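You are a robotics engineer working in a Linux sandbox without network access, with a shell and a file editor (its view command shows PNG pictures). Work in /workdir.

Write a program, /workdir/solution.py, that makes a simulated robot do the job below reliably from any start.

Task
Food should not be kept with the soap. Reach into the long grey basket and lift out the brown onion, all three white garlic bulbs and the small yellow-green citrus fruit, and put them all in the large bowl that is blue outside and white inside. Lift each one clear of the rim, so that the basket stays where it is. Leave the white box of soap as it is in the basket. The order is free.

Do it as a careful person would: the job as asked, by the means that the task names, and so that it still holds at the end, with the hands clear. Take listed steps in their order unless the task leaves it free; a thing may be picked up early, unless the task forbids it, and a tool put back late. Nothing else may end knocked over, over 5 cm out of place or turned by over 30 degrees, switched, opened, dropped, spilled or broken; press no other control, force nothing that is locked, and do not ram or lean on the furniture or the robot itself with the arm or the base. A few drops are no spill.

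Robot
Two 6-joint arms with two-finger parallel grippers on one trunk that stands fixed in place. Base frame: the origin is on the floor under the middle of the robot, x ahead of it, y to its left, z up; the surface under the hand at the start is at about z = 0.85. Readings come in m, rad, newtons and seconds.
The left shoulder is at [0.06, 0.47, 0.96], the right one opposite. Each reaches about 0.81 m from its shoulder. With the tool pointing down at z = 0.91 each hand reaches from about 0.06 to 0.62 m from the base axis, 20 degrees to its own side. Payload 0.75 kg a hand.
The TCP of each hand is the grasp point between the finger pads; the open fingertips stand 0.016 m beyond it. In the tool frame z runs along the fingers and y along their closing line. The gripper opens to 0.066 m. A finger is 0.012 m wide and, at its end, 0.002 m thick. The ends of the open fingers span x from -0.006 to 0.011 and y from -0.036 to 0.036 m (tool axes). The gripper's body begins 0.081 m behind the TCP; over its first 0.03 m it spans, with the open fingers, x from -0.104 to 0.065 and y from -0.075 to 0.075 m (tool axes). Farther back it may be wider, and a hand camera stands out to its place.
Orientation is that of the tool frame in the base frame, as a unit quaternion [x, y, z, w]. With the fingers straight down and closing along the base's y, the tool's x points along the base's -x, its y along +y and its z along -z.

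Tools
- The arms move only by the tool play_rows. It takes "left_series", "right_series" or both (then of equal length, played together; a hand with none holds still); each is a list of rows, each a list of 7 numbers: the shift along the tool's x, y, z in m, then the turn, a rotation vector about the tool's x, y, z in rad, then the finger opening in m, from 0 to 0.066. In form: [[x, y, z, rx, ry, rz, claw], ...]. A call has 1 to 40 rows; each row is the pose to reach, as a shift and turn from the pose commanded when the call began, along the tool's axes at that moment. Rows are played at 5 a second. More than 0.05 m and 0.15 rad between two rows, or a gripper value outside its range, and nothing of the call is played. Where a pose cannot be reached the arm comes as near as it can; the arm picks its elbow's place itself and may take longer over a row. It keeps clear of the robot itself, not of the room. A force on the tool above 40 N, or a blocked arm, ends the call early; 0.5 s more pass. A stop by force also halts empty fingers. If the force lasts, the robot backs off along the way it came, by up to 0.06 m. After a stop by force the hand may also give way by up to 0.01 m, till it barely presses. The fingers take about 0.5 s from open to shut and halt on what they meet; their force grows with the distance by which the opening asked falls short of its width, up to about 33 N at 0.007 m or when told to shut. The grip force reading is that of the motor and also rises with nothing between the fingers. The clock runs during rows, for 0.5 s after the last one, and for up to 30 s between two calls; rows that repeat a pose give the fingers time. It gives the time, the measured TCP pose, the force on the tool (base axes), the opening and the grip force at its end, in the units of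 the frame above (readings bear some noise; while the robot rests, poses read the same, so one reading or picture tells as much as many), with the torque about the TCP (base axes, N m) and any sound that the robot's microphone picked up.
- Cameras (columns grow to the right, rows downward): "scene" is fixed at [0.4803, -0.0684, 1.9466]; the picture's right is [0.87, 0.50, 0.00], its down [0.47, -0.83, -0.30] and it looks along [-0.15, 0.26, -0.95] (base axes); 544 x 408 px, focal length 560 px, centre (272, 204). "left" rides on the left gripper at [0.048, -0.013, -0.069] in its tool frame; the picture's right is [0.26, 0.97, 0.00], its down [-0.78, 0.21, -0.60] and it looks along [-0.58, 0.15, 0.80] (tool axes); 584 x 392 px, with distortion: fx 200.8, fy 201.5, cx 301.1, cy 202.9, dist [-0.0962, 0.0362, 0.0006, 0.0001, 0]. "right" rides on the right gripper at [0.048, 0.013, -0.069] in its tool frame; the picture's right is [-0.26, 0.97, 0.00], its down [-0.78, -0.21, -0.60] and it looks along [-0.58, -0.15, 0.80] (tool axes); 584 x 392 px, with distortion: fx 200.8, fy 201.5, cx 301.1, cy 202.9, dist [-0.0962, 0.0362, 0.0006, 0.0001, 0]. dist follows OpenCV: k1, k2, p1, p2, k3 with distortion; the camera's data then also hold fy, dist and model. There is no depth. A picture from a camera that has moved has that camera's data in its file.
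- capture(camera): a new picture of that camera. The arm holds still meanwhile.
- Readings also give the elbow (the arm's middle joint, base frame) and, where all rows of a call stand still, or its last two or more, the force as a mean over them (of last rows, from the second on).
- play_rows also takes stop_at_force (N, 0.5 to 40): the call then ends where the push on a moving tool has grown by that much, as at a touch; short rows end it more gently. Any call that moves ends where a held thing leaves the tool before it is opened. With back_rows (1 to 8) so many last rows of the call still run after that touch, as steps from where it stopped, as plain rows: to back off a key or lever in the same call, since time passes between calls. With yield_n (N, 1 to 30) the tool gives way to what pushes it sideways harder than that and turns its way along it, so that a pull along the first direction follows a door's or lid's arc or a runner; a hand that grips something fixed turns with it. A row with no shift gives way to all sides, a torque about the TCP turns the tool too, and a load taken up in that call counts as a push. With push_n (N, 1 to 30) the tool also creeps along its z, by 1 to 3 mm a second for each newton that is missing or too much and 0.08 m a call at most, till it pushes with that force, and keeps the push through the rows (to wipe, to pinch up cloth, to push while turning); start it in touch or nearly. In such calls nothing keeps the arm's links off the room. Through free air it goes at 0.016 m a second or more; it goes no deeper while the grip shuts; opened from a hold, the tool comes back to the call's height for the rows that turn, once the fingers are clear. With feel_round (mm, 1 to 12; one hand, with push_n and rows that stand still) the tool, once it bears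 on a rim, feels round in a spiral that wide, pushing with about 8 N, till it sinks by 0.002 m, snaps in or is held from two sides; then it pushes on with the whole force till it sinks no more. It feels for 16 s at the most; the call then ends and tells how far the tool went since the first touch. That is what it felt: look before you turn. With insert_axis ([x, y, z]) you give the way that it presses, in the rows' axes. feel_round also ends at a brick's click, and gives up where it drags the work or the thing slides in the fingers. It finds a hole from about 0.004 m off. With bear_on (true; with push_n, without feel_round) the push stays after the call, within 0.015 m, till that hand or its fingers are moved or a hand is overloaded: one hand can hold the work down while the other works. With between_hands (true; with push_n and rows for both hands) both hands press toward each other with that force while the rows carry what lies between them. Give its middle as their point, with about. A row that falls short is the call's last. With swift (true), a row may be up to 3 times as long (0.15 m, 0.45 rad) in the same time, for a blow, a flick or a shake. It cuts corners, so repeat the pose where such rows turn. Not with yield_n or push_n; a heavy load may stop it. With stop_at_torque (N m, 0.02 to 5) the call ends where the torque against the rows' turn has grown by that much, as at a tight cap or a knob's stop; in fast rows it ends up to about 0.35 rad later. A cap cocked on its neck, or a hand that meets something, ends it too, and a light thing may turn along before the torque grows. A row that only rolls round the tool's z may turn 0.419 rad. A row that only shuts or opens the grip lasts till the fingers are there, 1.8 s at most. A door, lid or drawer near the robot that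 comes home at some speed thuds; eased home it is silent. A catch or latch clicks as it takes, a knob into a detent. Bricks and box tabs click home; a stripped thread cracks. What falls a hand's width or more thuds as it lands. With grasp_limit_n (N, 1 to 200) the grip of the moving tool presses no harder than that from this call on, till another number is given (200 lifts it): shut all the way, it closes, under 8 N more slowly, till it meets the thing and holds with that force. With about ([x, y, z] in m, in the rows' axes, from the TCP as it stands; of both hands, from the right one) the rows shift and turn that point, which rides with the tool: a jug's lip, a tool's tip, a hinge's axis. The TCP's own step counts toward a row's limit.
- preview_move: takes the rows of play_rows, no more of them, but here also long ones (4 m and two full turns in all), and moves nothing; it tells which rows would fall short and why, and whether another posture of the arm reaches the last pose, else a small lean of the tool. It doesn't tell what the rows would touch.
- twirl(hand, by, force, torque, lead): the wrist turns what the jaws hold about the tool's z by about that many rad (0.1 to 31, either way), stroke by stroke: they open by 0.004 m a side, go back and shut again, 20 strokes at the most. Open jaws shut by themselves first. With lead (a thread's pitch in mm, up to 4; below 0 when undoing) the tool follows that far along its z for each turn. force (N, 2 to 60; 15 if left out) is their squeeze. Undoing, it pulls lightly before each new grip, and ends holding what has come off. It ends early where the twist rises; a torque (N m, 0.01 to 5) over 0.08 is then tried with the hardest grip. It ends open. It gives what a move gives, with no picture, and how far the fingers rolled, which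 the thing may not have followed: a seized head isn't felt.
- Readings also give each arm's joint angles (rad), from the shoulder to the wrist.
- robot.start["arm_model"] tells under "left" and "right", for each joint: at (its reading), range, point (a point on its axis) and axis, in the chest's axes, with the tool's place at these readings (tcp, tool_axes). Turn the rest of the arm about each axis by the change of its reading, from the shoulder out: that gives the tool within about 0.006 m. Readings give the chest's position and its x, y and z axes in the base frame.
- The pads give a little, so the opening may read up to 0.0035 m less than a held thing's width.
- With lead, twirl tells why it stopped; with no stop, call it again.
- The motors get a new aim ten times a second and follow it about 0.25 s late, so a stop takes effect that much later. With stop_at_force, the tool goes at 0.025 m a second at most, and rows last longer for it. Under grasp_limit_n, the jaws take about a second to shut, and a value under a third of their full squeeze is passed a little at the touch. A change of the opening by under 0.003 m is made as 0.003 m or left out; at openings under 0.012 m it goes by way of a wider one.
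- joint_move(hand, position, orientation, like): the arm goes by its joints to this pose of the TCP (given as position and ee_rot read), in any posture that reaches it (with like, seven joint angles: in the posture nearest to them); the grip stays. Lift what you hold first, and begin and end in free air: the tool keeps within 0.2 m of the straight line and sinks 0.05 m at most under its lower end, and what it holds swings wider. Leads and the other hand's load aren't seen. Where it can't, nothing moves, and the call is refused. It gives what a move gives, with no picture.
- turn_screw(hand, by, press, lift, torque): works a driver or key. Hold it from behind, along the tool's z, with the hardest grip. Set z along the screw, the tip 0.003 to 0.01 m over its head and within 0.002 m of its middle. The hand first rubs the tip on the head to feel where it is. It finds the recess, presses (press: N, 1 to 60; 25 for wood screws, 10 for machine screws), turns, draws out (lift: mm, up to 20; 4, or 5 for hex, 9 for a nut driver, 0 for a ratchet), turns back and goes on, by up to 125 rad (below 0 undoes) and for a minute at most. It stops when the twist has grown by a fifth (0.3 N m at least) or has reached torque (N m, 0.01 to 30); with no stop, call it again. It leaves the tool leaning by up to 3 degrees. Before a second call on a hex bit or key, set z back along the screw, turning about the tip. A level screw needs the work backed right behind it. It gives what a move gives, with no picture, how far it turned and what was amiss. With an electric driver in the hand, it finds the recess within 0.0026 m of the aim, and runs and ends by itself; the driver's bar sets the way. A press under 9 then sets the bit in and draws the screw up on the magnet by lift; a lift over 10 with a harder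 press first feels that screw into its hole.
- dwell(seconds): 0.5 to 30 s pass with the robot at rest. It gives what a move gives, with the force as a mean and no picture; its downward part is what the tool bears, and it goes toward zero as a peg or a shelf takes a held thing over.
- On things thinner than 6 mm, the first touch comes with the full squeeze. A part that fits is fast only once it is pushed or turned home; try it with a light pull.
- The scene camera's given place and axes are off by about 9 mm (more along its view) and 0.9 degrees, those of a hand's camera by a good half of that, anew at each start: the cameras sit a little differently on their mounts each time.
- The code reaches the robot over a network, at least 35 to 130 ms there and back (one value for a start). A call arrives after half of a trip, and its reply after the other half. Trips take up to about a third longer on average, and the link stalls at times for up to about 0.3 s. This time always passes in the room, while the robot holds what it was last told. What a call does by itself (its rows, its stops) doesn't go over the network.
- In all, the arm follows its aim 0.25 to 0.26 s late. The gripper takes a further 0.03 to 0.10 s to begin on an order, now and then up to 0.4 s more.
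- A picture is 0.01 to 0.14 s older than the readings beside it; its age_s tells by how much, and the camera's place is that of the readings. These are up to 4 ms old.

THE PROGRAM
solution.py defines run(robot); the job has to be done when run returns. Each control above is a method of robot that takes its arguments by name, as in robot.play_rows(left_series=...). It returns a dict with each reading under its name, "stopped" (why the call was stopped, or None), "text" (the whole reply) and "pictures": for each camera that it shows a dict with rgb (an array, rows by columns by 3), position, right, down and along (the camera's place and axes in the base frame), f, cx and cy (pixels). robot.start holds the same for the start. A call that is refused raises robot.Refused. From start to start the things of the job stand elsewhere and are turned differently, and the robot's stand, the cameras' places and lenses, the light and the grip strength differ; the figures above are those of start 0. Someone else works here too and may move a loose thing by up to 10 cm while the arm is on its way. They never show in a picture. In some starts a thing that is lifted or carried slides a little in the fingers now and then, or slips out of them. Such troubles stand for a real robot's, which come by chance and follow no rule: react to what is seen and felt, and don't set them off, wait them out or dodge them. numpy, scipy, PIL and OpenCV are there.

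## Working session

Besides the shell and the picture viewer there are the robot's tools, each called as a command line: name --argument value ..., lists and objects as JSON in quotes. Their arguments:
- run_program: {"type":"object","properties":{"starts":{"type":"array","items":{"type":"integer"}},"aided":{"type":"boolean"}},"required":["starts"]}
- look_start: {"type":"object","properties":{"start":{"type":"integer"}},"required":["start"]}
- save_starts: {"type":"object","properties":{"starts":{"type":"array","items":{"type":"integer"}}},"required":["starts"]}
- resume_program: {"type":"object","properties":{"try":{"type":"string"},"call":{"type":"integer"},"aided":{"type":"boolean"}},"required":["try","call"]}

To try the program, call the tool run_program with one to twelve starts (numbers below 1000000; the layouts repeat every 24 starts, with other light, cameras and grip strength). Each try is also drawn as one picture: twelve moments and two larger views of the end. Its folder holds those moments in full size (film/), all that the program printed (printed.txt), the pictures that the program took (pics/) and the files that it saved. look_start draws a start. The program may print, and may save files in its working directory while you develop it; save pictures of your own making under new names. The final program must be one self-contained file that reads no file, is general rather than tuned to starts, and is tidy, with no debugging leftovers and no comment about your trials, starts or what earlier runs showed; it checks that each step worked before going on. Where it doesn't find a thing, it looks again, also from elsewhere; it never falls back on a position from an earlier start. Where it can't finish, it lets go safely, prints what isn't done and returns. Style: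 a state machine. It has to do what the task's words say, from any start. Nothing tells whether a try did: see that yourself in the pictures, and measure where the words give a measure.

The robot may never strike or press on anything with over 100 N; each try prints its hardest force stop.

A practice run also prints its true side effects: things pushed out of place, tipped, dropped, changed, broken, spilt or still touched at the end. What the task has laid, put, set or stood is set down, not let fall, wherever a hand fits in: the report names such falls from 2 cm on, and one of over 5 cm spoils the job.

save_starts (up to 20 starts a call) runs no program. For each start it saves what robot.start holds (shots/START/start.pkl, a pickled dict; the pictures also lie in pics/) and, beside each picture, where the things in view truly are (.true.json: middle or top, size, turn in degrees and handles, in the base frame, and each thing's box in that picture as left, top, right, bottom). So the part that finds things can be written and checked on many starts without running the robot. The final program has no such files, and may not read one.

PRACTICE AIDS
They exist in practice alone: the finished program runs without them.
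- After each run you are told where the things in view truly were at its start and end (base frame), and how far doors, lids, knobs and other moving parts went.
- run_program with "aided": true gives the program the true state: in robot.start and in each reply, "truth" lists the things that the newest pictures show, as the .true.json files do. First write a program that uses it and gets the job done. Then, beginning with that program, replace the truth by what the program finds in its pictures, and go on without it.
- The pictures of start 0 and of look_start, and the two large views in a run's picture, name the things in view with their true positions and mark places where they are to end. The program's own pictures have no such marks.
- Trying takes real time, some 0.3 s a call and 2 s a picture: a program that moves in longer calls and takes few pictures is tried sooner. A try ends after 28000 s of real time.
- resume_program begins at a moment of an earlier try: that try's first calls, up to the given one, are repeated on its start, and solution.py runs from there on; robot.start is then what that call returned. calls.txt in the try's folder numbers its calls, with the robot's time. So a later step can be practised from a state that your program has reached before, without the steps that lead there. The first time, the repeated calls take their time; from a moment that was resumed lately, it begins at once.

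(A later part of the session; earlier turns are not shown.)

```bash
cd /workdir && sed -n 420,830p solution.py
```

```text
    """Values of an image on circles round each centre, at these shares of the food's radius."""
    spokes = ball_spokes(view, centres, 20) * RADIUS[kind]
    return [view.read(image, view.project(centres[..., None, :] + share * spokes)) for share in shares]


def mean_round(values):
    return np.nansum(values, axis=-1) / np.maximum(np.isfinite(values).sum(axis=-1), 13)


def ball_scores(view, kind, centres):
    """How well a ball of this kind of food at each centre matches the picture, up to 1."""
    core, inner, outer = rings(view, view.evidence[kind], kind, centres, (0.3, 0.72, 1.3))
    return mean_round(np.clip(np.minimum(inner, core + 0.3) - outer, -1, 1))


def shadow_scores(view, kind, centres):
    """The same for white food on a white ground, which shows only by its shaded edge."""
    core, *edge, outer = rings(view, 2 * view.warm - view.light, kind, centres, (0.45, 0.8, 0.95, 1.1, 1.45))
    return mean_round(ramp(np.max(edge, axis=0) - 0.5 * (core + np.fmin(outer, core)), 0.03, 0.12))


def pick_out(layout, kind, centres, scores, least):
    """Adds the best matches, as far as such food is missing and there is room for it."""
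    while layout.missing()[kind]:
        for other in layout.food:
            scores = np.where(other.distance(centres) < 0.5 * RADIUS[kind], -1.0, scores)
        best = np.argmax(scores)
        if scores[best] < least:
            return
        near = np.linalg.norm(centres - centres[best], axis=1) < 0.7 * RADIUS[kind]
        layout.food.append(Food(kind, centres[near & (scores > scores[best] - 0.03)].mean(axis=0)))


def find_in_basket(layout, view):
    basket, known = layout.basket, len(layout.food)
    view = view.hiding(layout.soap.corners(), margin=1)
    places = ground_grid((0, 0), (0.145, 0.055), 0.003, 0).reshape(-1, 3) @ basket.axes.T + basket.centre
    for kind in layout.missing():
        places[:, 2] = basket.FLOOR + 0.9 * RADIUS[kind]
        pick_out(layout, kind, places, ball_scores(view, kind, places), 0.6)
    for food in layout.food[known:]:
        food.centre = food.fit(view, 0.01, 0.001).values[:3]


def find_in_bowl(layout, view, delivered):
    """Adds food in the bowl; a fainter match will do where all unseen garlic has been put there."""
    bowl = layout.bowl
    accounted = delivered + Counter(food.kind for food in layout.outside_bowl())
    places = ground_grid(bowl.centre, (0.07, 0.07), 0.002, 0).reshape(-1, 3)
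    places = places[np.linalg.norm(places[:, :2] - bowl.centre[:2], axis=1) < 0.07]
    for kind in layout.missing():
        centres = bowl.resting(places, RADIUS[kind])
        if kind == "garlic":
            view = view.hiding(*(food.outline(view).points for food in layout.food), margin=1)
            least = 0.7 if accounted[kind] >= WANTED[kind] else 0.85
            pick_out(layout, kind, centres, shadow_scores(view, kind, centres), least)
        else:
            pick_out(layout, kind, centres, ball_scores(view, kind, centres), 0.4)


def find_on_counter(layout, view, first_view):
    """Adds food that lies on the counter where the first view showed none."""
    places = ground_grid(COUNTER_MIDDLE, COUNTER_HALF, 0.004, 0).reshape(-1, 3)
    places = places[places[:, 0] < FARTHEST]
    view, first_view = (v.hiding(layout.basket.solid(), layout.bowl.solid(), margin=1) for v in (view, first_view))
    for kind in layout.missing():
        places[:, 2] = COUNTER_Z + 0.9 * RADIUS[kind]
        centres = places[np.minimum(layout.basket.wall(places), layout.bowl.wall(places)) > RADIUS[kind]]
        centres = centres[view.read(view.warm, view.project(centres)) > 0.03]
        if len(centres):
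            scores = ball_scores(view, kind, centres) - np.maximum(ball_scores(first_view, kind, centres), 0)
            pick_out(layout, kind, centres, scores, 0.7)


def perceive(layout, view, first_view, delivered):
    """Adds to the layout what it lacks and the view shows."""
    layout.basket = layout.basket or Basket.find(view)
    layout.bowl = layout.bowl or Bowl.find(view)
    if layout.basket:
        layout.soap = layout.soap or Soap.find(view, layout.basket.centre, (0.17, 0.17))
    if layout.soap:
        find_in_basket(layout, view)
    if layout.bowl:
        find_in_bowl(layout, view, delivered)
    if layout.complete() and layout.missing():
        find_on_counter(layout, view, first_view)


# ---------------------------------------------------------------- the arms

UPPER_ARM = np.array([0.05955, 0.0, 0.3])
FOREARM, HAND = 0.3, 0.1998
JOINT_LIMITS = np.array([(-1.9, 1.9), (-1.2, 1.2), (0.49, 2.7), (-1.3, 1.3), (0.25, 2.15), (-2.7, 2.7)])
LAG = np.array([(-0.004, -0.036, -0.016, -0.005, -0.007, -0.005), (0.003, -0.005, 0.002, 0.006, 0.005, 0.005)])
LAG_RANGE = np.array([0.004, 0.02, 0.012, 0.008, 0.008, 0.006])
STRETCHED = 0.85  # the elbow's angle below which the arm counts as stretched
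OPEN = 0.066
FINGERTIP = 0.016


def turn_y(angle):
    return turn(np.multiply.outer(angle, [0.0, 1.0, 0.0]))


def eased(steps):
    """Shares of a way, from a gentle start to a gentle end, in a little more than so many steps."""
    shares = np.linspace(0, 1, int(steps) + 3)[1:, None]
    return shares - 0.35 * np.sin(2 * np.pi * shares) / (2 * np.pi)


def lean(heading, tilt, roll):
    """Tool axes with the fingers down, swung out towards heading by tilt and rolled."""
    return turn_z(heading) @ turn_y(-tilt) @ turn_z(roll) @ np.diag([-1.0, 1.0, -1.0])


def finger_points(opening, side):
    """Points on one finger in the tool frame; it tapers towards its tip."""
    return np.array([(x, side * (opening / 2 + y), FINGERTIP - back)
                     for back in np.linspace(0, 0.064, 9)
                     for x in (-0.0047 - 0.35 * back, 0.0, 0.0047 + max(0.23 * back, 0.7 * back - 0.022))
                     for y in (0.09 * back, 0.0025 + min(0.41 * back, 0.024))])


def hand_points(opening, sign):
    """Points on the fingers, their rail, the camera, the bracket opposite it and the wrist."""
    rail = [(x * min(0.033, 0.039 - 0.26 * abs(y)), y, z) for x in (-1, 0, 1)
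            for y in np.linspace(-0.075, 0.075, 11) for z in (-0.07, -0.095)]
    camera = [(x, -sign * y, z) for y in (0.005, 0.023)
              for x, z in ((0.043, -0.075), (0.055, -0.068), (0.065, -0.081), (0.053, -0.09))]
    bracket = [(x, y, z) for y in (-0.022, 0.0, 0.022)
               for x, z in ((-0.06, -0.1), (-0.1, -0.094), (-0.113, -0.117))]
    wrist = [(0.035 * np.cos(angle), 0.035 * np.sin(angle), z)
             for angle in np.arange(0, 6.2, np.pi / 4) for z in np.linspace(-0.115, -0.215, 6)]
    return np.concatenate([finger_points(opening, -1), finger_points(opening, 1), rail, camera, bracket, wrist])


def finger_outline(view, opening):
    """The edges that the camera sees of both fingers; the view is in the tool frame."""
    points, normals = [], []
    for side in (-1, 1):
        inner, outer = (np.array([x, side * opening / 2, FINGERTIP]) for x in (-0.0047, 0.0047))
        edges = [(inner, outer - inner, np.linspace(0.2, 0.8, 6)),
                 (inner, 0.03 * np.array([-0.353, side * 0.095, -1]), np.linspace(0.05, 1, 14)),
                 (outer + [0, side * 0.0025, 0], 0.03 * np.array([0.21, side * 0.418, -1]),
                  np.linspace(0.08, 1, 14))]
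        for first, span, shares in edges:
            line = first + shares[:, None] * span
            across = unit(np.cross(span, line - view.position))
            inwards = np.sum(across * ([0, side * (opening / 2 + 0.003), 0] - line), axis=1)
            points.append(line)
            normals.append(across * np.sign(inwards)[:, None])
    return Outline(np.concatenate(points), np.concatenate(normals), view.grey / 255, None, 0.3)


class Blocked(Exception):
    """A move ended early or could not be made."""


class Arm:
    """One arm with its hand camera.

    Its poses are given in the frame of the scene picture.  `error` holds the shift of that frame
    and the errors of the joint readings, as the hand camera finds them; `lag` holds how far each
    joint trails its command when it turns down or up.
    """

    def __init__(self, robot, side):
        self.robot, self.side = robot, side
        self.sign = 1 if side == "left" else -1
        start = robot.start
        self.shoulder = np.add(start["chest position"], start["arm_model"][side]["point"][1])
        self.error = np.zeros(9)
        self.lag = LAG.copy()
        self.opening = OPEN
        self.senses = np.array([-self.sign, 1, 1, -self.sign, 1, -self.sign])
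        self.note(start)
        self.command = self.joints
        camera = View(start["pictures"][side])
        axes = Rotation.from_quat(start[side + "_ee_rot"]).as_matrix()
        self.mount = (camera.position - start[side + "_position"]) @ axes, axes.T @ camera.axes
        self.calibrated = self.anchored = False

    def note(self, reply):
        self.joints = np.delete(reply[self.side + "_joint angles"], 2) * self.senses
        self.width = reply[self.side + "_grip_width"]

    def heading(self, point):
        return np.arctan2(point[1] - self.shoulder[1], point[0] - self.shoulder[0])

    def forward(self, joints):
        upper = turn_z(joints[0]) @ turn_y(joints[1])
        fore = upper @ turn_y(joints[2])
        axes = fore @ turn_z(joints[3]) @ turn_y(joints[4]) @ turn_z(joints[5])
        return self.shoulder + upper @ UPPER_ARM + FOREARM * fore[:, 2] + HAND * axes[:, 2], axes

    def pose(self, error=None):
        """Position and axes of the tool."""
        error = self.error if error is None else error
        position, axes = self.forward(self.joints + error[3:])
        return position + error[:3], axes

    def solids(self):
        """Convex sets of points round the upper arm, the forearm and the hand."""
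        position, axes = self.pose()
        elbow = self.shoulder + turn_z(self.joints[0]) @ turn_y(self.joints[1]) @ UPPER_ARM
        wrist = position - HAND * axes[:, 2]
        links = [np.r_[start + 0.06 * BALL, end + 0.06 * BALL]
                 for start, end in ((self.shoulder, elbow), (elbow, wrist))]
        return [*links, position + hand_points(OPEN, self.sign) @ axes.T]

    def joints_for(self, position, axes):
        """Joint readings, elbow up, for one pose or for many; NaN where out of reach."""
        wrist = position - self.error[:3] - HAND * axes[..., 2] - self.shoulder
        upper, crook = np.linalg.norm(UPPER_ARM), np.arctan2(UPPER_ARM[0], UPPER_ARM[2])
        cosine = (np.sum(wrist ** 2, axis=-1) - upper ** 2 - FOREARM ** 2) / (2 * upper * FOREARM)
        bend = np.arccos(np.where(np.abs(cosine) <= 1, cosine, np.nan))
        waist = np.arctan2(wrist[..., 1], wrist[..., 0])
        slope = (np.arctan2(np.hypot(wrist[..., 0], wrist[..., 1]), wrist[..., 2])
                 - np.arctan2(FOREARM * np.sin(bend), upper + FOREARM * np.cos(bend)))
        pitch = slope + bend
        fore = np.stack([np.cos(waist) * np.sin(pitch), np.sin(waist) * np.sin(pitch), np.cos(pitch)], -1)
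        aside = np.stack([-np.sin(waist), np.cos(waist), 0 * waist], -1)
        local = np.stack([np.cross(aside, fore), aside, fore], axis=-2) @ axes
        return np.stack([waist, slope - crook, bend + crook,
                         np.arctan2(local[..., 1, 2], local[..., 0, 2]),
                         np.arccos(np.clip(local[..., 2, 2], -1, 1)),
                         np.arctan2(local[..., 2, 1], -local[..., 2, 0])], axis=-1) - self.error[3:]

    def reaches(self, position, axes, spare=0.0):
        joints = self.joints_for(position, axes)
        return np.all((joints > JOINT_LIMITS[:, 0] + spare) & (joints < JOINT_LIMITS[:, 1] - spare), axis=-1)

    def reachable_axes(self, position, axes, elbow=0.6):
        """These axes, swung outwards as little as the arm needs to reach the position with a bent elbow."""
        aside = turn_z(self.heading(position))[:, 1]
        swung = turn(np.multiply.outer(-np.arange(0, 1.2, 0.005), aside)) @ axes
        usable = swung[self.reaches(position, swung, spare=0.04)]
        if not len(usable):
            raise Blocked("out of reach")
        return usable[np.argmax(self.joints_for(position, usable)[:, 2] > elbow)]

    def raised(self, joints, height):
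        """These joints with the shoulder turned so that the tool is at a height, the arm a little straighter."""
        reach = self.forward(joints + self.error[3:])[0] + self.error[:3] - self.shoulder
        angle = np.diff(np.arcsin(np.array([reach[2], height - self.shoulder[2]]) / np.linalg.norm(reach)))[0]
        return joints - angle * np.array([0, 0.87, 0.22, 0, 0.1, 0])

    def commands(self, path):
        """Commands for a path of joint readings, each joint led by its lag, and its last sense of turning."""
        last, lead, sense, commands = self.joints, self.command - self.joints, np.zeros(6), []
        for joints in path:
            turning = np.abs(joints - last) > 0.0015
            sense = np.where(turning, np.sign(joints - last), sense)
            lead = np.where(turning, np.where(sense > 0, self.lag[1], self.lag[0]), lead)
            last = np.where(turning, joints, last)
            commands.append(np.maximum(joints + lead, JOINT_LIMITS[:, 0] - 0.05))
        return commands, sense

    def learn_lag(self, start, sense):
        for row, way in enumerate((-1, 1)):
            shown = (sense == way) & (way * (self.joints - start) > 0.006)
            learnt = np.clip(self.command - self.joints, LAG[row] - LAG_RANGE, LAG[row] + LAG_RANGE)
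            self.lag[row] = np.where(shown, learnt, self.lag[row])

    def conclude(self, reply, command):
        """Takes in the reply to a command; raises Blocked where the call ended early."""
        self.note(reply)
        trouble = reply["stopped"] or ("out of reach" if "out of reach" in reply["text"] else None)
        self.command = self.joints if trouble else command
        if trouble:
            raise Blocked(trouble)

    def play(self, commands, **options):
        """Plays joint commands as rows, with more rows between those that lie far apart."""
        steps = [self.command]
        for command in commands:
            (old, frame), (new, axes) = self.forward(steps[-1]), self.forward(command)
            count = max(np.linalg.norm(new - old) / 0.045, np.linalg.norm(rotvec(frame.T @ axes)) / 0.13)
            steps += list(np.linspace(steps[-1], command, int(count) + 2)[1:])
        for first in range(1, len(steps), 30):
            part, (origin, frame) = steps[first:first + 30], self.forward(self.command)
            rows = [np.r_[(position - origin) @ frame, rotvec(frame.T @ axes), self.opening].tolist()
                    for position, axes in map(self.forward, part)]
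            self.conclude(self.robot.play_rows(**{self.side + "_series": rows}, **options), part[-1])

    def follow(self, path):
        """Takes the joints along a path of readings."""
        start, (commands, sense) = self.joints, self.commands(path)
        self.play(commands)
        self.learn_lag(start, sense)

    def ease(self, goal, pace=0.02):
        """Goes gently to these joint readings, evenly in the joints."""
        distance = np.linalg.norm(self.forward(goal)[0] - self.forward(self.joints)[0])
        self.follow(self.joints + eased(distance / pace) * (goal - self.joints))

    def swing(self, goal):
        """Goes briskly to these joint readings and lets the arm settle."""
        if np.isnan(goal).any():
            raise Blocked("out of reach")
        start = self.joints
        (command,), sense = self.commands([goal])
        position, axes = self.forward(command)
        try:
            reply = self.robot.joint_move(hand=self.side, position=position.tolist(),
                                          orientation=Rotation.from_matrix(axes).as_quat().tolist(),
                                          like=np.insert(command * self.senses, 2, 0.0).tolist())
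        except self.robot.Refused:
            self.insist(lambda: self.ease(goal))
            return
        self.conclude(reply, command)
        self.note(self.robot.dwell(seconds=0.5))
        self.learn_lag(start, sense)

    def insist(self, action):
        """Repeats an action that is stopped while the arm is stretched, where friction reads as force."""
        for _ in range(4):
            try:
                return action()
            except Blocked:
                if self.joints[2] > STRETCHED:
                    raise
        return action()

    def travel(self, position, axes):
        """Goes to a position by the joints, with the axes as near to these as it can."""
        goal = self.joints_for(position, self.reachable_axes(position, axes))
        self.insist(lambda: self.swing(goal))

    def move(self, position, axes, pace=0.02):
        """Goes a short way along a straight line."""
        origin, frame = self.pose()
        rotation = rotvec(frame.T @ axes)
        shares = eased(max(np.linalg.norm(position - origin) / pace, np.linalg.norm(rotation) / 0.08))
        path = self.joints_for(origin + shares * (position - origin), frame @ turn(shares * rotation))
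        if np.isnan(path[-1]).any():
            raise Blocked("out of reach")
        self.follow(path[np.isfinite(path[:, 2])])

    def grip(self, opening, rows=3, **options):
        """Moves the fingers while the joints rest in the middle of their friction."""
        self.opening = opening
        self.play([self.joints + self.lag.mean(axis=0)] * rows, **options)

    def camera_at(self, position, axes):
        return position + axes @ self.mount[0], axes @ self.mount[1]

    def picture(self):
        return View(self.robot.capture(camera=self.side)["pictures"][self.side])

    def calibrate(self):
        """Finds how the camera sits on the hand, from the fingers before a white ground."""
        view = self.picture()

        def model(values):
            placed = view.placed(self.mount[0] + values[:3], turn(values[3:]) @ self.mount[1])
            return placed, [finger_outline(placed, self.width)]

        fit = fit_outlines(model, np.zeros(6), [0.006] * 3 + [0.008] * 3, (30, 20, 10, 6, 4, 3, 3), noise=1.5)
        if fit.support > 0.6:
            placed, _ = model(fit.values)
            self.mount, self.calibrated = (placed.position, placed.axes), True

    def look(self, *solids):
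        """A view from the hand, with the fingers and these solids of the tool frame masked."""
        fingers = [finger_points(self.width, side) for side in (-1, 1)]
        return self.sight(self.picture().placed(*self.mount).hiding(*fingers, *solids, margin=3))

    def sight(self, view, error=None):
        return view.placed(*self.camera_at(*self.pose(error)))

    def anchor(self, view, landmarks):
        """Corrects `error` so that the landmarks' outlines lie where the view shows them, if it does.

        At first, and after a failure, it also looks far from where the hand believes itself to be.
        """
        def model(error):
            placed = self.sight(view, error)
            return placed, landmarks(placed)

        priors = [(self.error, 0.008, 0.012)] + ([] if self.anchored else [(np.zeros(9), 0.025, 0.035)])
        fits = [fit_outlines(model, prior + np.r_[shift, np.zeros(6)], [doubt, doubt, 0.004] + [joint_doubt] * 6,
                             (20, 12, 8, 6, 5, 5), prior=prior)
                for prior, doubt, joint_doubt in priors
                for shift in ground_grid((0, 0), (doubt, doubt), doubt, 0).reshape(-1, 3)]
        fit = max(fits, key=lambda f: f.support * f.seen)
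        self.anchored = fit.support > 0.55 and fit.seen > 0.1
        if self.anchored:
            self.error = fit.values
        return self.anchored


# ---------------------------------------------------------------- planning

NUDGE = 0.002  # how far food in the bowl may be pushed aside
MAX_FALL = 0.042  # no food is let go higher than this over the bowl's floor

Grasp = namedtuple("Grasp", "axes short opening score")
Release = namedtuple("Release", "position axes fall score")


def tool_axes(heading, tilts, azimuths, rolls):
    """Tool axes for all these tilts, towards all these azimuths from the heading, and rolls."""
    tilt, azimuth, roll = (part.ravel() for part in np.meshgrid(tilts, azimuths, rolls))
    return lean(heading + azimuth, tilt, roll - azimuth)


def posed(points, positions, axes):
    """Points of the tool frame for each of many poses of the tool."""
    return positions[:, None] + points @ np.swapaxes(axes, 1, 2)
```

```bash
cd /workdir && sed -n 830,1250p solution.py
```

```text
def strain(joints, axes):
    """What speaks against a posture, in the measure of clearance: tilt, a bent wrist, a stretched arm."""
    return (0.004 * np.arccos(-axes[:, 2, 2].clip(-1, 1)) + 0.0004 * np.abs(joints[:, 5])
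            + 0.001 * np.abs(joints[:, 3]) + 0.004 * ramp(-joints[:, 2], -STRETCHED, -0.4))


def plan_grasp(arm, layout, food, keep=None):
    """A grasp that touches nothing or else, as in a corner, a narrower one that may brush the wall."""
    return (best_grasp(arm, layout, food, keep, gap=0.011, least=0.0)
            or best_grasp(arm, layout, food, keep, gap=0.006, least=-0.008))


def best_grasp(arm, layout, food, keep, gap, least):
    """The pose with the most room round the open fingers, near `keep` if given; None if too little.

    The tool stops `short` of the food's centre where its fingertips would touch the floor.
    """
    opening = min(OPEN, 2 * food.radius + gap)
    heading, rolls = arm.heading(food.centre), np.radians(np.arange(-150, 151, 10))
    axes = np.concatenate([tool_axes(heading, [0.0], [0.0], rolls)] + [
        tool_axes(heading, [tilt], np.linspace(0, 2 * np.pi, count, endpoint=False), rolls)
        for tilt, count in ((0.09, 8), (0.18, 12), (0.27, 16), (0.38, 16), (0.5, 16), (0.62, 16),
                            (0.76, 16), (0.95, 16))])
    if keep is not None:
        axes = np.concatenate([keep[None], axes])
    tips = np.array([(x, y * opening / 2, FINGERTIP) for x in (-0.005, 0.005) for y in (-1, 1)])
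    lowest = food.centre[2] + (axes[:, 2] @ tips.T).min(axis=1)
    short = np.maximum((layout.floor_at(food.centre) + 0.0035 - lowest) / -axes[:, 2, 2], 0)
    positions = food.centre - short[:, None] * axes[:, :, 2]
    usable = short < 0.0105
    for shift in (0 * UP, 0.04 * UP, -0.055 * axes[:, :, 2]):
        usable &= arm.reaches(positions + shift, axes, spare=0.06)
    if not usable.any():
        return None
    axes, short, positions = axes[usable], short[usable], positions[usable]
    points = hand_points(opening, arm.sign)
    clearance = layout.clearance(posed(points, positions, axes), food).min(axis=1)
    cost = 0.3 * short + strain(arm.joints_for(positions, axes), axes)
    if keep is not None:
        cost += 0.003 * np.minimum(np.linalg.norm(rotvec(keep.T @ axes), axis=1), 1.0)

    def scores():
        return np.minimum.outer(clearance, (0.0, 0.007, 0.02)) @ (2.0, 1.0, 0.1) - cost

    best = np.argsort(-scores())[:150]
    axes, short, positions, clearance, cost = (part[best] for part in (axes, short, positions, clearance, cost))
    marks = food.centre + 0.8 * food.radius * np.array([(1, 0, 0), (-1, 0, 0), (0, 1, 0), (0, -1, 0), UP])
    for back in (0.0, 0.015, 0.03, 0.05, 0.075, 0.1):
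        behind = positions - back * axes[:, :, 2]
        clearance = np.minimum(clearance, layout.clearance(posed(points, behind, axes), food).min(axis=1))
        cost += 0.0015 * (1 - layout.visible(arm.camera_at(behind, axes)[0], marks, food).mean(axis=1))
    best = np.argmax(scores())
    if clearance[best] < least:
        return None
    return Grasp(axes[best], short[best], opening, scores()[best])


def lowest_places(layout, centres, radius):
    """Heights at which a ball over these places would touch the bowl or nudge the food in it."""
    heights = layout.bowl.resting(centres, radius)[:, 2]
    for other in layout.food:
        apart = np.linalg.norm(centres[:, :2] - other.centre[:2], axis=1)
        touch = radius + other.radius - NUDGE
        over = other.centre[2] + np.sqrt(np.maximum(touch ** 2 - apart ** 2, 0))
        heights = np.where(apart < touch, np.maximum(heights, over), heights)
    return heights


def plan_release(arm, layout, kind, in_hand):
    """A low, free place in the bowl that the hand can bring the food to; None if there is none.

    Each trial is a place, a height over what lies there, and a tilt, azimuth and roll of the tool.
    The best of many random trials are varied again, less each time.
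    """
    bowl, radius = layout.bowl, RADIUS[kind]
    heading = arm.heading(bowl.centre)
    inside = Layout(layout.basket, bowl, layout.soap,
                    [Food(food.kind, food.centre, food.radius - NUDGE) for food in layout.food])
    points = hand_points(min(OPEN, 2 * radius + 0.009), arm.sign)
    allowance = 0.004 * ramp(points[:, 2], -0.01, FINGERTIP)
    low, high = np.array([(-0.055, -0.055, 0.001, 0.0, -0.6, -1.2), (0.055, 0.055, 0.035, 1.2, 0.6, 1.2)])
    random = np.random.default_rng(0)
    trials = random.uniform(low, high, (8000, 6))
    for spread in np.geomspace(0.15, 0.01, 12):
        centres = bowl.centre + trials[:, :3]
        centres[:, 2] = lowest_places(layout, centres, radius) + trials[:, 2]
        axes = lean(heading + trials[:, 4], trials[:, 3], trials[:, 5])
        positions = centres - axes @ in_hand
        usable = arm.reaches(positions, axes, spare=0.02) & (np.abs(axes[:, 2, 1]) < 0.45)
        if not usable.any():
            return None
        trials, centres, axes, positions = (part[usable] for part in (trials, centres, axes, positions))
        room = inside.clearance(posed(points, positions, axes), Food(kind, bowl.centre))
        clearance = (room + allowance).min(axis=1)
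        fall = centres[:, 2] - bowl.FLOOR - radius
        score = (0.6 * np.minimum(clearance - 0.009, 0) + 4.0 * np.minimum(clearance - 0.003, 0)
                 - 0.5 * fall - np.maximum(fall - 0.011, 0) - 0.5 * strain(arm.joints_for(positions, axes), axes))
        best = np.argsort(-score)[:100]
        varied = np.repeat(trials[best], 10, axis=0)
        varied += random.normal(0, spread * (high - low), varied.shape)
        trials = np.concatenate([trials[best], varied.clip(low, high)])
    index = best[0]
    if fall[index] > MAX_FALL - 0.002 or clearance[index] < -0.003:
        return None
    return Release(positions[index], axes[index], fall[index], score[index])


# ---------------------------------------------------------------- the job

ORDER = ("citrus", "garlic", "onion")
CARRY_Z = 1.02
HOVER = 0.1
GRIP_FORCE = 15
CALIBRATION_ROUNDS, MAX_ROUNDS, MAX_TROUBLES = 8, 24, 10


class Job:
    """The state machine: each state is a method that returns the next one, or None at the end.

    A round is survey (search), choose (calibrate), hover, descend, close, lift, carry, set_down,
    let_go and withdraw.  A state whose check fails goes straight to withdraw, and so to a new
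    survey.  The job ends in finish or in give_up.
    """

    def __init__(self, robot):
        self.robot = robot
        self.arms = [Arm(robot, side) for side in ("left", "right")]
        self.first_view = self.survey_view = View(robot.start["pictures"]["scene"])
        self.layout = Layout()
        self.target = self.grasp = self.in_hand = self.picked_at = None
        self.rounds = self.troubles = 0
        self.tried, self.delivered = [], Counter()

    def run(self):
        state = self.begin
        while state:
            try:
                state = state()
            except (Blocked, self.robot.Refused) as trouble:
                print(f"{state.__name__}: {trouble}")
                self.troubles += 1
                if state == self.give_up:
                    return
                state = self.withdraw if self.troubles < MAX_TROUBLES else self.give_up

    # ---- helpers

    def scene(self):
        return self.without_arms(View(self.robot.capture(camera="scene")["pictures"]["scene"]))

    def take_in(self, view):
        perceive(self.layout, view, self.first_view, self.delivered)

    def without_arms(self, view):
        return view.hiding(*(solid for arm in self.arms for solid in arm.solids()))

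    def has_moved(self, flat):
        """Whether a new picture of the scene shows the thing elsewhere than the survey did."""
        (old, before), (new, after) = (flat.fitted(view, flat.pose)
                                       for view in (self.without_arms(self.survey_view), self.scene()))
        return after.support < 0.6 * before.support or np.linalg.norm(new.centre - old.centre) > 0.005

    def holding(self):
        return self.arm.opening == 0 and self.arm.width > 0.8 * self.target.radius

    def park(self, arm):
        place = np.array([0.28, 0.42 * arm.sign, 1.13])
        arm.travel(place, lean(arm.heading(place), 0.1, 0.0))

    def rise(self):
        """Takes the hand up: out of the bowl by the shoulder, from the counter backwards first."""
        arm, layout = self.arm, self.layout
        position, axes = arm.pose()
        if position[2] > CARRY_Z - 0.02:
            return
        if layout.bowl.holds(position):
            arm.insist(lambda: arm.ease(arm.raised(arm.joints, CARRY_Z), pace=0.035))
            return
        if position[2] < Basket.TOP and not layout.basket.holds(position):
            position -= 0.08 * axes[:, 2]
            arm.insist(lambda: arm.move(position, arm.reachable_axes(position, axes), pace=0.015))
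        elbow = min(arm.joints[2] - 0.02, STRETCHED)
        for height in [*np.arange(position[2] + 0.035, Bowl.TOP + 0.02, 0.035), CARRY_Z]:
            position[2] = height
            arm.insist(lambda: arm.move(position, arm.reachable_axes(position, axes, elbow), pace=0.015))

    def go_over_bowl(self):
        arm, bowl = self.arm, self.layout.bowl
        heading = arm.heading(bowl.centre)
        place = np.r_[bowl.centre[:2], CARRY_Z] - 0.09 * turn_z(heading)[:, 0]
        arm.travel(place, lean(heading, 0.3, 0.0))

    def look_over(self, arm, place):
        """Adds to the layout what the hand's camera and the scene camera show with the hand near a place."""
        heading = arm.heading(place)
        position = np.r_[place[:2], 1.08] - 0.1 * turn_z(heading)[:, 0]
        if not 0.2 < np.linalg.norm(position - arm.shoulder) < 0.68 or position[1] * arm.sign < -0.15:
            return
        arm.travel(position, lean(heading, 0.25, 0.0))
        self.take_in(self.scene())
        view, known = arm.look(), self.layout.flats()
        if known:
            arm.anchor(view, lambda placed: [flat.outline(placed) for flat in known])
        self.take_in(arm.sight(view))

    def stand_off(self, back):
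        """The tool's position so far back from the grasp, along the fingers."""
        return self.target.centre - (self.grasp.short + back) * self.grasp.axes[:, 2]

    def sight_target(self, view, doubt):
        """Updates the target from a view; False if the view shows that it is not there."""
        target = self.target
        fit = target.fit(view, doubt, 0.002, self.layout.shown(view, target))
        if fit.seen < 0.35:
            return True
        there = fit.support + max(ball_scores(view, target.kind, fit.values[:3]), 0.0) > 0.7
        if there:
            target.centre = fit.values[:3]
        return there

    def decide(self):
        """The state that the layout calls for; None while too little has been found."""
        layout = self.layout
        if not layout.complete():
            return None
        if self.holding():
            del layout.food[0]
            return self.carry
        if layout.outside_bowl():
            return self.choose
        return None if layout.missing() else self.finish

    # ---- states

    def begin(self):
        """Takes both arms out of the scene camera's way."""
        for arm in self.arms:
            self.park(arm)
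        return self.survey

    def survey(self):
        """Finds everything anew in a picture of the scene."""
        self.rounds += 1
        if self.rounds > MAX_ROUNDS:
            return self.give_up
        self.layout = Layout(food=[Food(self.target.kind, self.arm.pose()[0])] if self.holding() else [])
        self.survey_view = self.scene()
        self.take_in(self.survey_view)
        return self.decide() or self.search

    def search(self):
        """Looks again from over the bowl's foot, the bowl, the basket and the counter, with either hand."""
        bowl, basket = self.layout.bowl, self.layout.basket
        for arm in self.arms:
            places = [bowl.centre - bowl.RIM * unit(bowl.centre - arm.shoulder), bowl.centre] if bowl else []
            places += [basket.centre] if basket else []
            for place in places + [(0.42, 0.0), (0.6, 0.25 * arm.sign)]:
                self.look_over(arm, place)
                state = self.decide()
                if state:
                    self.park(arm)
                    return state
            self.park(arm)
        return self.give_up

    def choose(self):
        """Picks the next food, the least tried first, and the arm that can best move it."""
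        def rank(food):
            return sum(food.distance(place) < 0 for place in self.tried), ORDER.index(food.kind), food.centre[1]

        for food in sorted(self.layout.outside_bowl(), key=rank):
            options = []
            for arm in self.arms:
                grasp = plan_grasp(arm, self.layout, food)
                release = grasp and plan_release(arm, self.layout, food.kind, grasp.short * UP)
                if release:
                    options.append((grasp.score + 0.3 * release.score, arm, grasp))
            if options:
                _, self.arm, self.grasp = max(options, key=lambda option: option[0])
                self.target = food
                return self.hover if self.arm.calibrated and self.arm.anchored else self.calibrate
        return self.give_up

    def calibrate(self):
        """Finds the camera's place on the hand, and the hand's place in the scene, over the bowl."""
        arm, bowl = self.arm, self.layout.bowl
        heading = arm.heading(bowl.centre)
        arm.grip(OPEN)
        self.go_over_bowl()
        if not arm.calibrated:
            arm.travel(bowl.centre + turn_z(heading) @ [-0.1, 0.0, 0.055], lean(heading, 0.44, 0.0))
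            arm.calibrate()
            self.go_over_bowl()
        anchored = arm.anchor(arm.look(), lambda view: [bowl.outline(view)])
        ready = anchored and (arm.calibrated or self.rounds > CALIBRATION_ROUNDS)
        return self.hover if ready else self.withdraw

    def hover(self):
        """Looks at the target from a hand's breadth away and settles the grasp."""
        arm, layout, target = self.arm, self.layout, self.target
        self.tried.append(target.centre)
        above = self.stand_off(HOVER)
        arm.travel(np.r_[above[:2], CARRY_Z + 0.01], self.grasp.axes)
        arm.opening = self.grasp.opening
        arm.insist(lambda: arm.move(above, arm.reachable_axes(above, self.grasp.axes)))
        view = arm.look()
        if not arm.anchor(view, layout.landmarks(arm.sight(view), target.centre)):
            return self.withdraw
        if not self.sight_target(arm.sight(view), 0.004):
            return self.withdraw
        self.grasp = plan_grasp(arm, layout, target, keep=self.grasp.axes)
        return self.descend if self.grasp else self.withdraw

    def descend(self):
        """Brings the open fingers round the target in stages, looking after each."""
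        arm, target, axes = self.arm, self.target, self.grasp.axes
        above = target.radius + 0.019 - self.grasp.short
        for back in (0.055, above, 0.0) if above < 0.04 else (above + 0.003, 0.0):
            for _ in range(3):
                arm.insist(lambda: arm.move(self.stand_off(back), axes, pace=0.012))
                if not self.sight_target(arm.look(), 0.003):
                    return self.withdraw
                miss = (self.stand_off(back) - arm.pose()[0]) @ axes
                if back > 0.05 or np.linalg.norm(miss * [0.6, 1.0, 0.0 if back else 0.5]) < 0.0035:
                    break
                arm.move(self.stand_off(back + 0.025), axes)
            else:
                return self.withdraw
        return self.close

    def close(self):
        """Grips the target; the opening has to match its size."""
        arm = self.arm
        arm.grip(0.0, rows=6, grasp_limit_n=GRIP_FORCE)
        if not 1.4 < arm.width / self.target.radius < 2.4:
            arm.grip(self.grasp.opening)
            return self.withdraw
        position, axes = self.picked_at = arm.pose()
        self.in_hand = (self.target.centre - position) @ axes * [1, 0, 1]
        self.layout.food.remove(self.target)
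        return self.lift

    def lift(self):
        """Lifts the food clear of the rim; it has to be still in the fingers."""
        self.rise()
        return self.carry if self.holding() else self.withdraw

    def carry(self):
        """Takes the food over the bowl and ties the hand to the bowl's rim."""
        arm, bowl = self.arm, self.layout.bowl
        self.go_over_bowl()
        view = arm.look(self.in_hand + 1.3 * self.target.radius * BALL)
        if not self.holding() or not arm.anchor(view, lambda placed: [bowl.outline(placed)]):
            return self.withdraw
        return self.set_down

    def set_down(self):
        """Lowers the food to a free place in the bowl."""
        arm, bowl = self.arm, self.layout.bowl
        release = plan_release(arm, self.layout, self.target.kind, self.in_hand)
        if not release:
            return self.put_back
        goal = arm.joints_for(release.position, release.axes)
        arm.swing(arm.raised(goal, CARRY_Z))
        if self.has_moved(bowl):
            return self.withdraw
        arm.ease(arm.raised(goal, release.position[2] + 0.03))
        for _ in range(2):
            arm.ease(goal, pace=0.01)
            fall = release.fall + arm.pose()[0][2] - release.position[2]
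            if fall < max(release.fall + 0.003, 0.012):
                break
        return self.let_go if fall < MAX_FALL else self.withdraw

    def let_go(self):
        """Opens the fingers a little; the next survey shows where the food lies."""
        arm = self.arm
        opening = min(OPEN, arm.width + 0.012)
        arm.insist(lambda: arm.grip(opening, rows=4))
        self.delivered[self.target.kind] += 1
        return self.withdraw

    def put_back(self):
        """Sets the food down again where it was picked."""
        arm, (position, axes) = self.arm, self.picked_at
        self.rise()
        arm.travel(np.r_[position[:2], CARRY_Z], axes)
        for height in (0.04, 0.002):
            arm.insist(lambda: arm.move(position + height * UP, axes, pace=0.012))
        arm.grip(self.grasp.opening)
        return self.withdraw

    def withdraw(self):
        """Takes the hand up and out of the way, with whatever it holds."""
        if self.arm.opening == 0 and not self.holding():
            self.arm.grip(0.03)
        self.rise()
        self.park(self.arm)
        return self.survey

    def finish(self):
        print("Done: the onion, the three garlic bulbs and the citrus fruit are in the bowl.")

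    def give_up(self):
        """Says what is not done, puts back what the hand holds and takes the hand clear."""
        layout = self.layout
        done = Counter(food.kind for food in layout.food if layout.bowl and layout.bowl.holds(food.centre))
        print("Not done; not seen in the bowl:", ", ".join((Counter(WANTED) - done).elements()))
        if self.holding():
            self.put_back()
        self.withdraw()


def run(robot):
    Job(robot).run()
```

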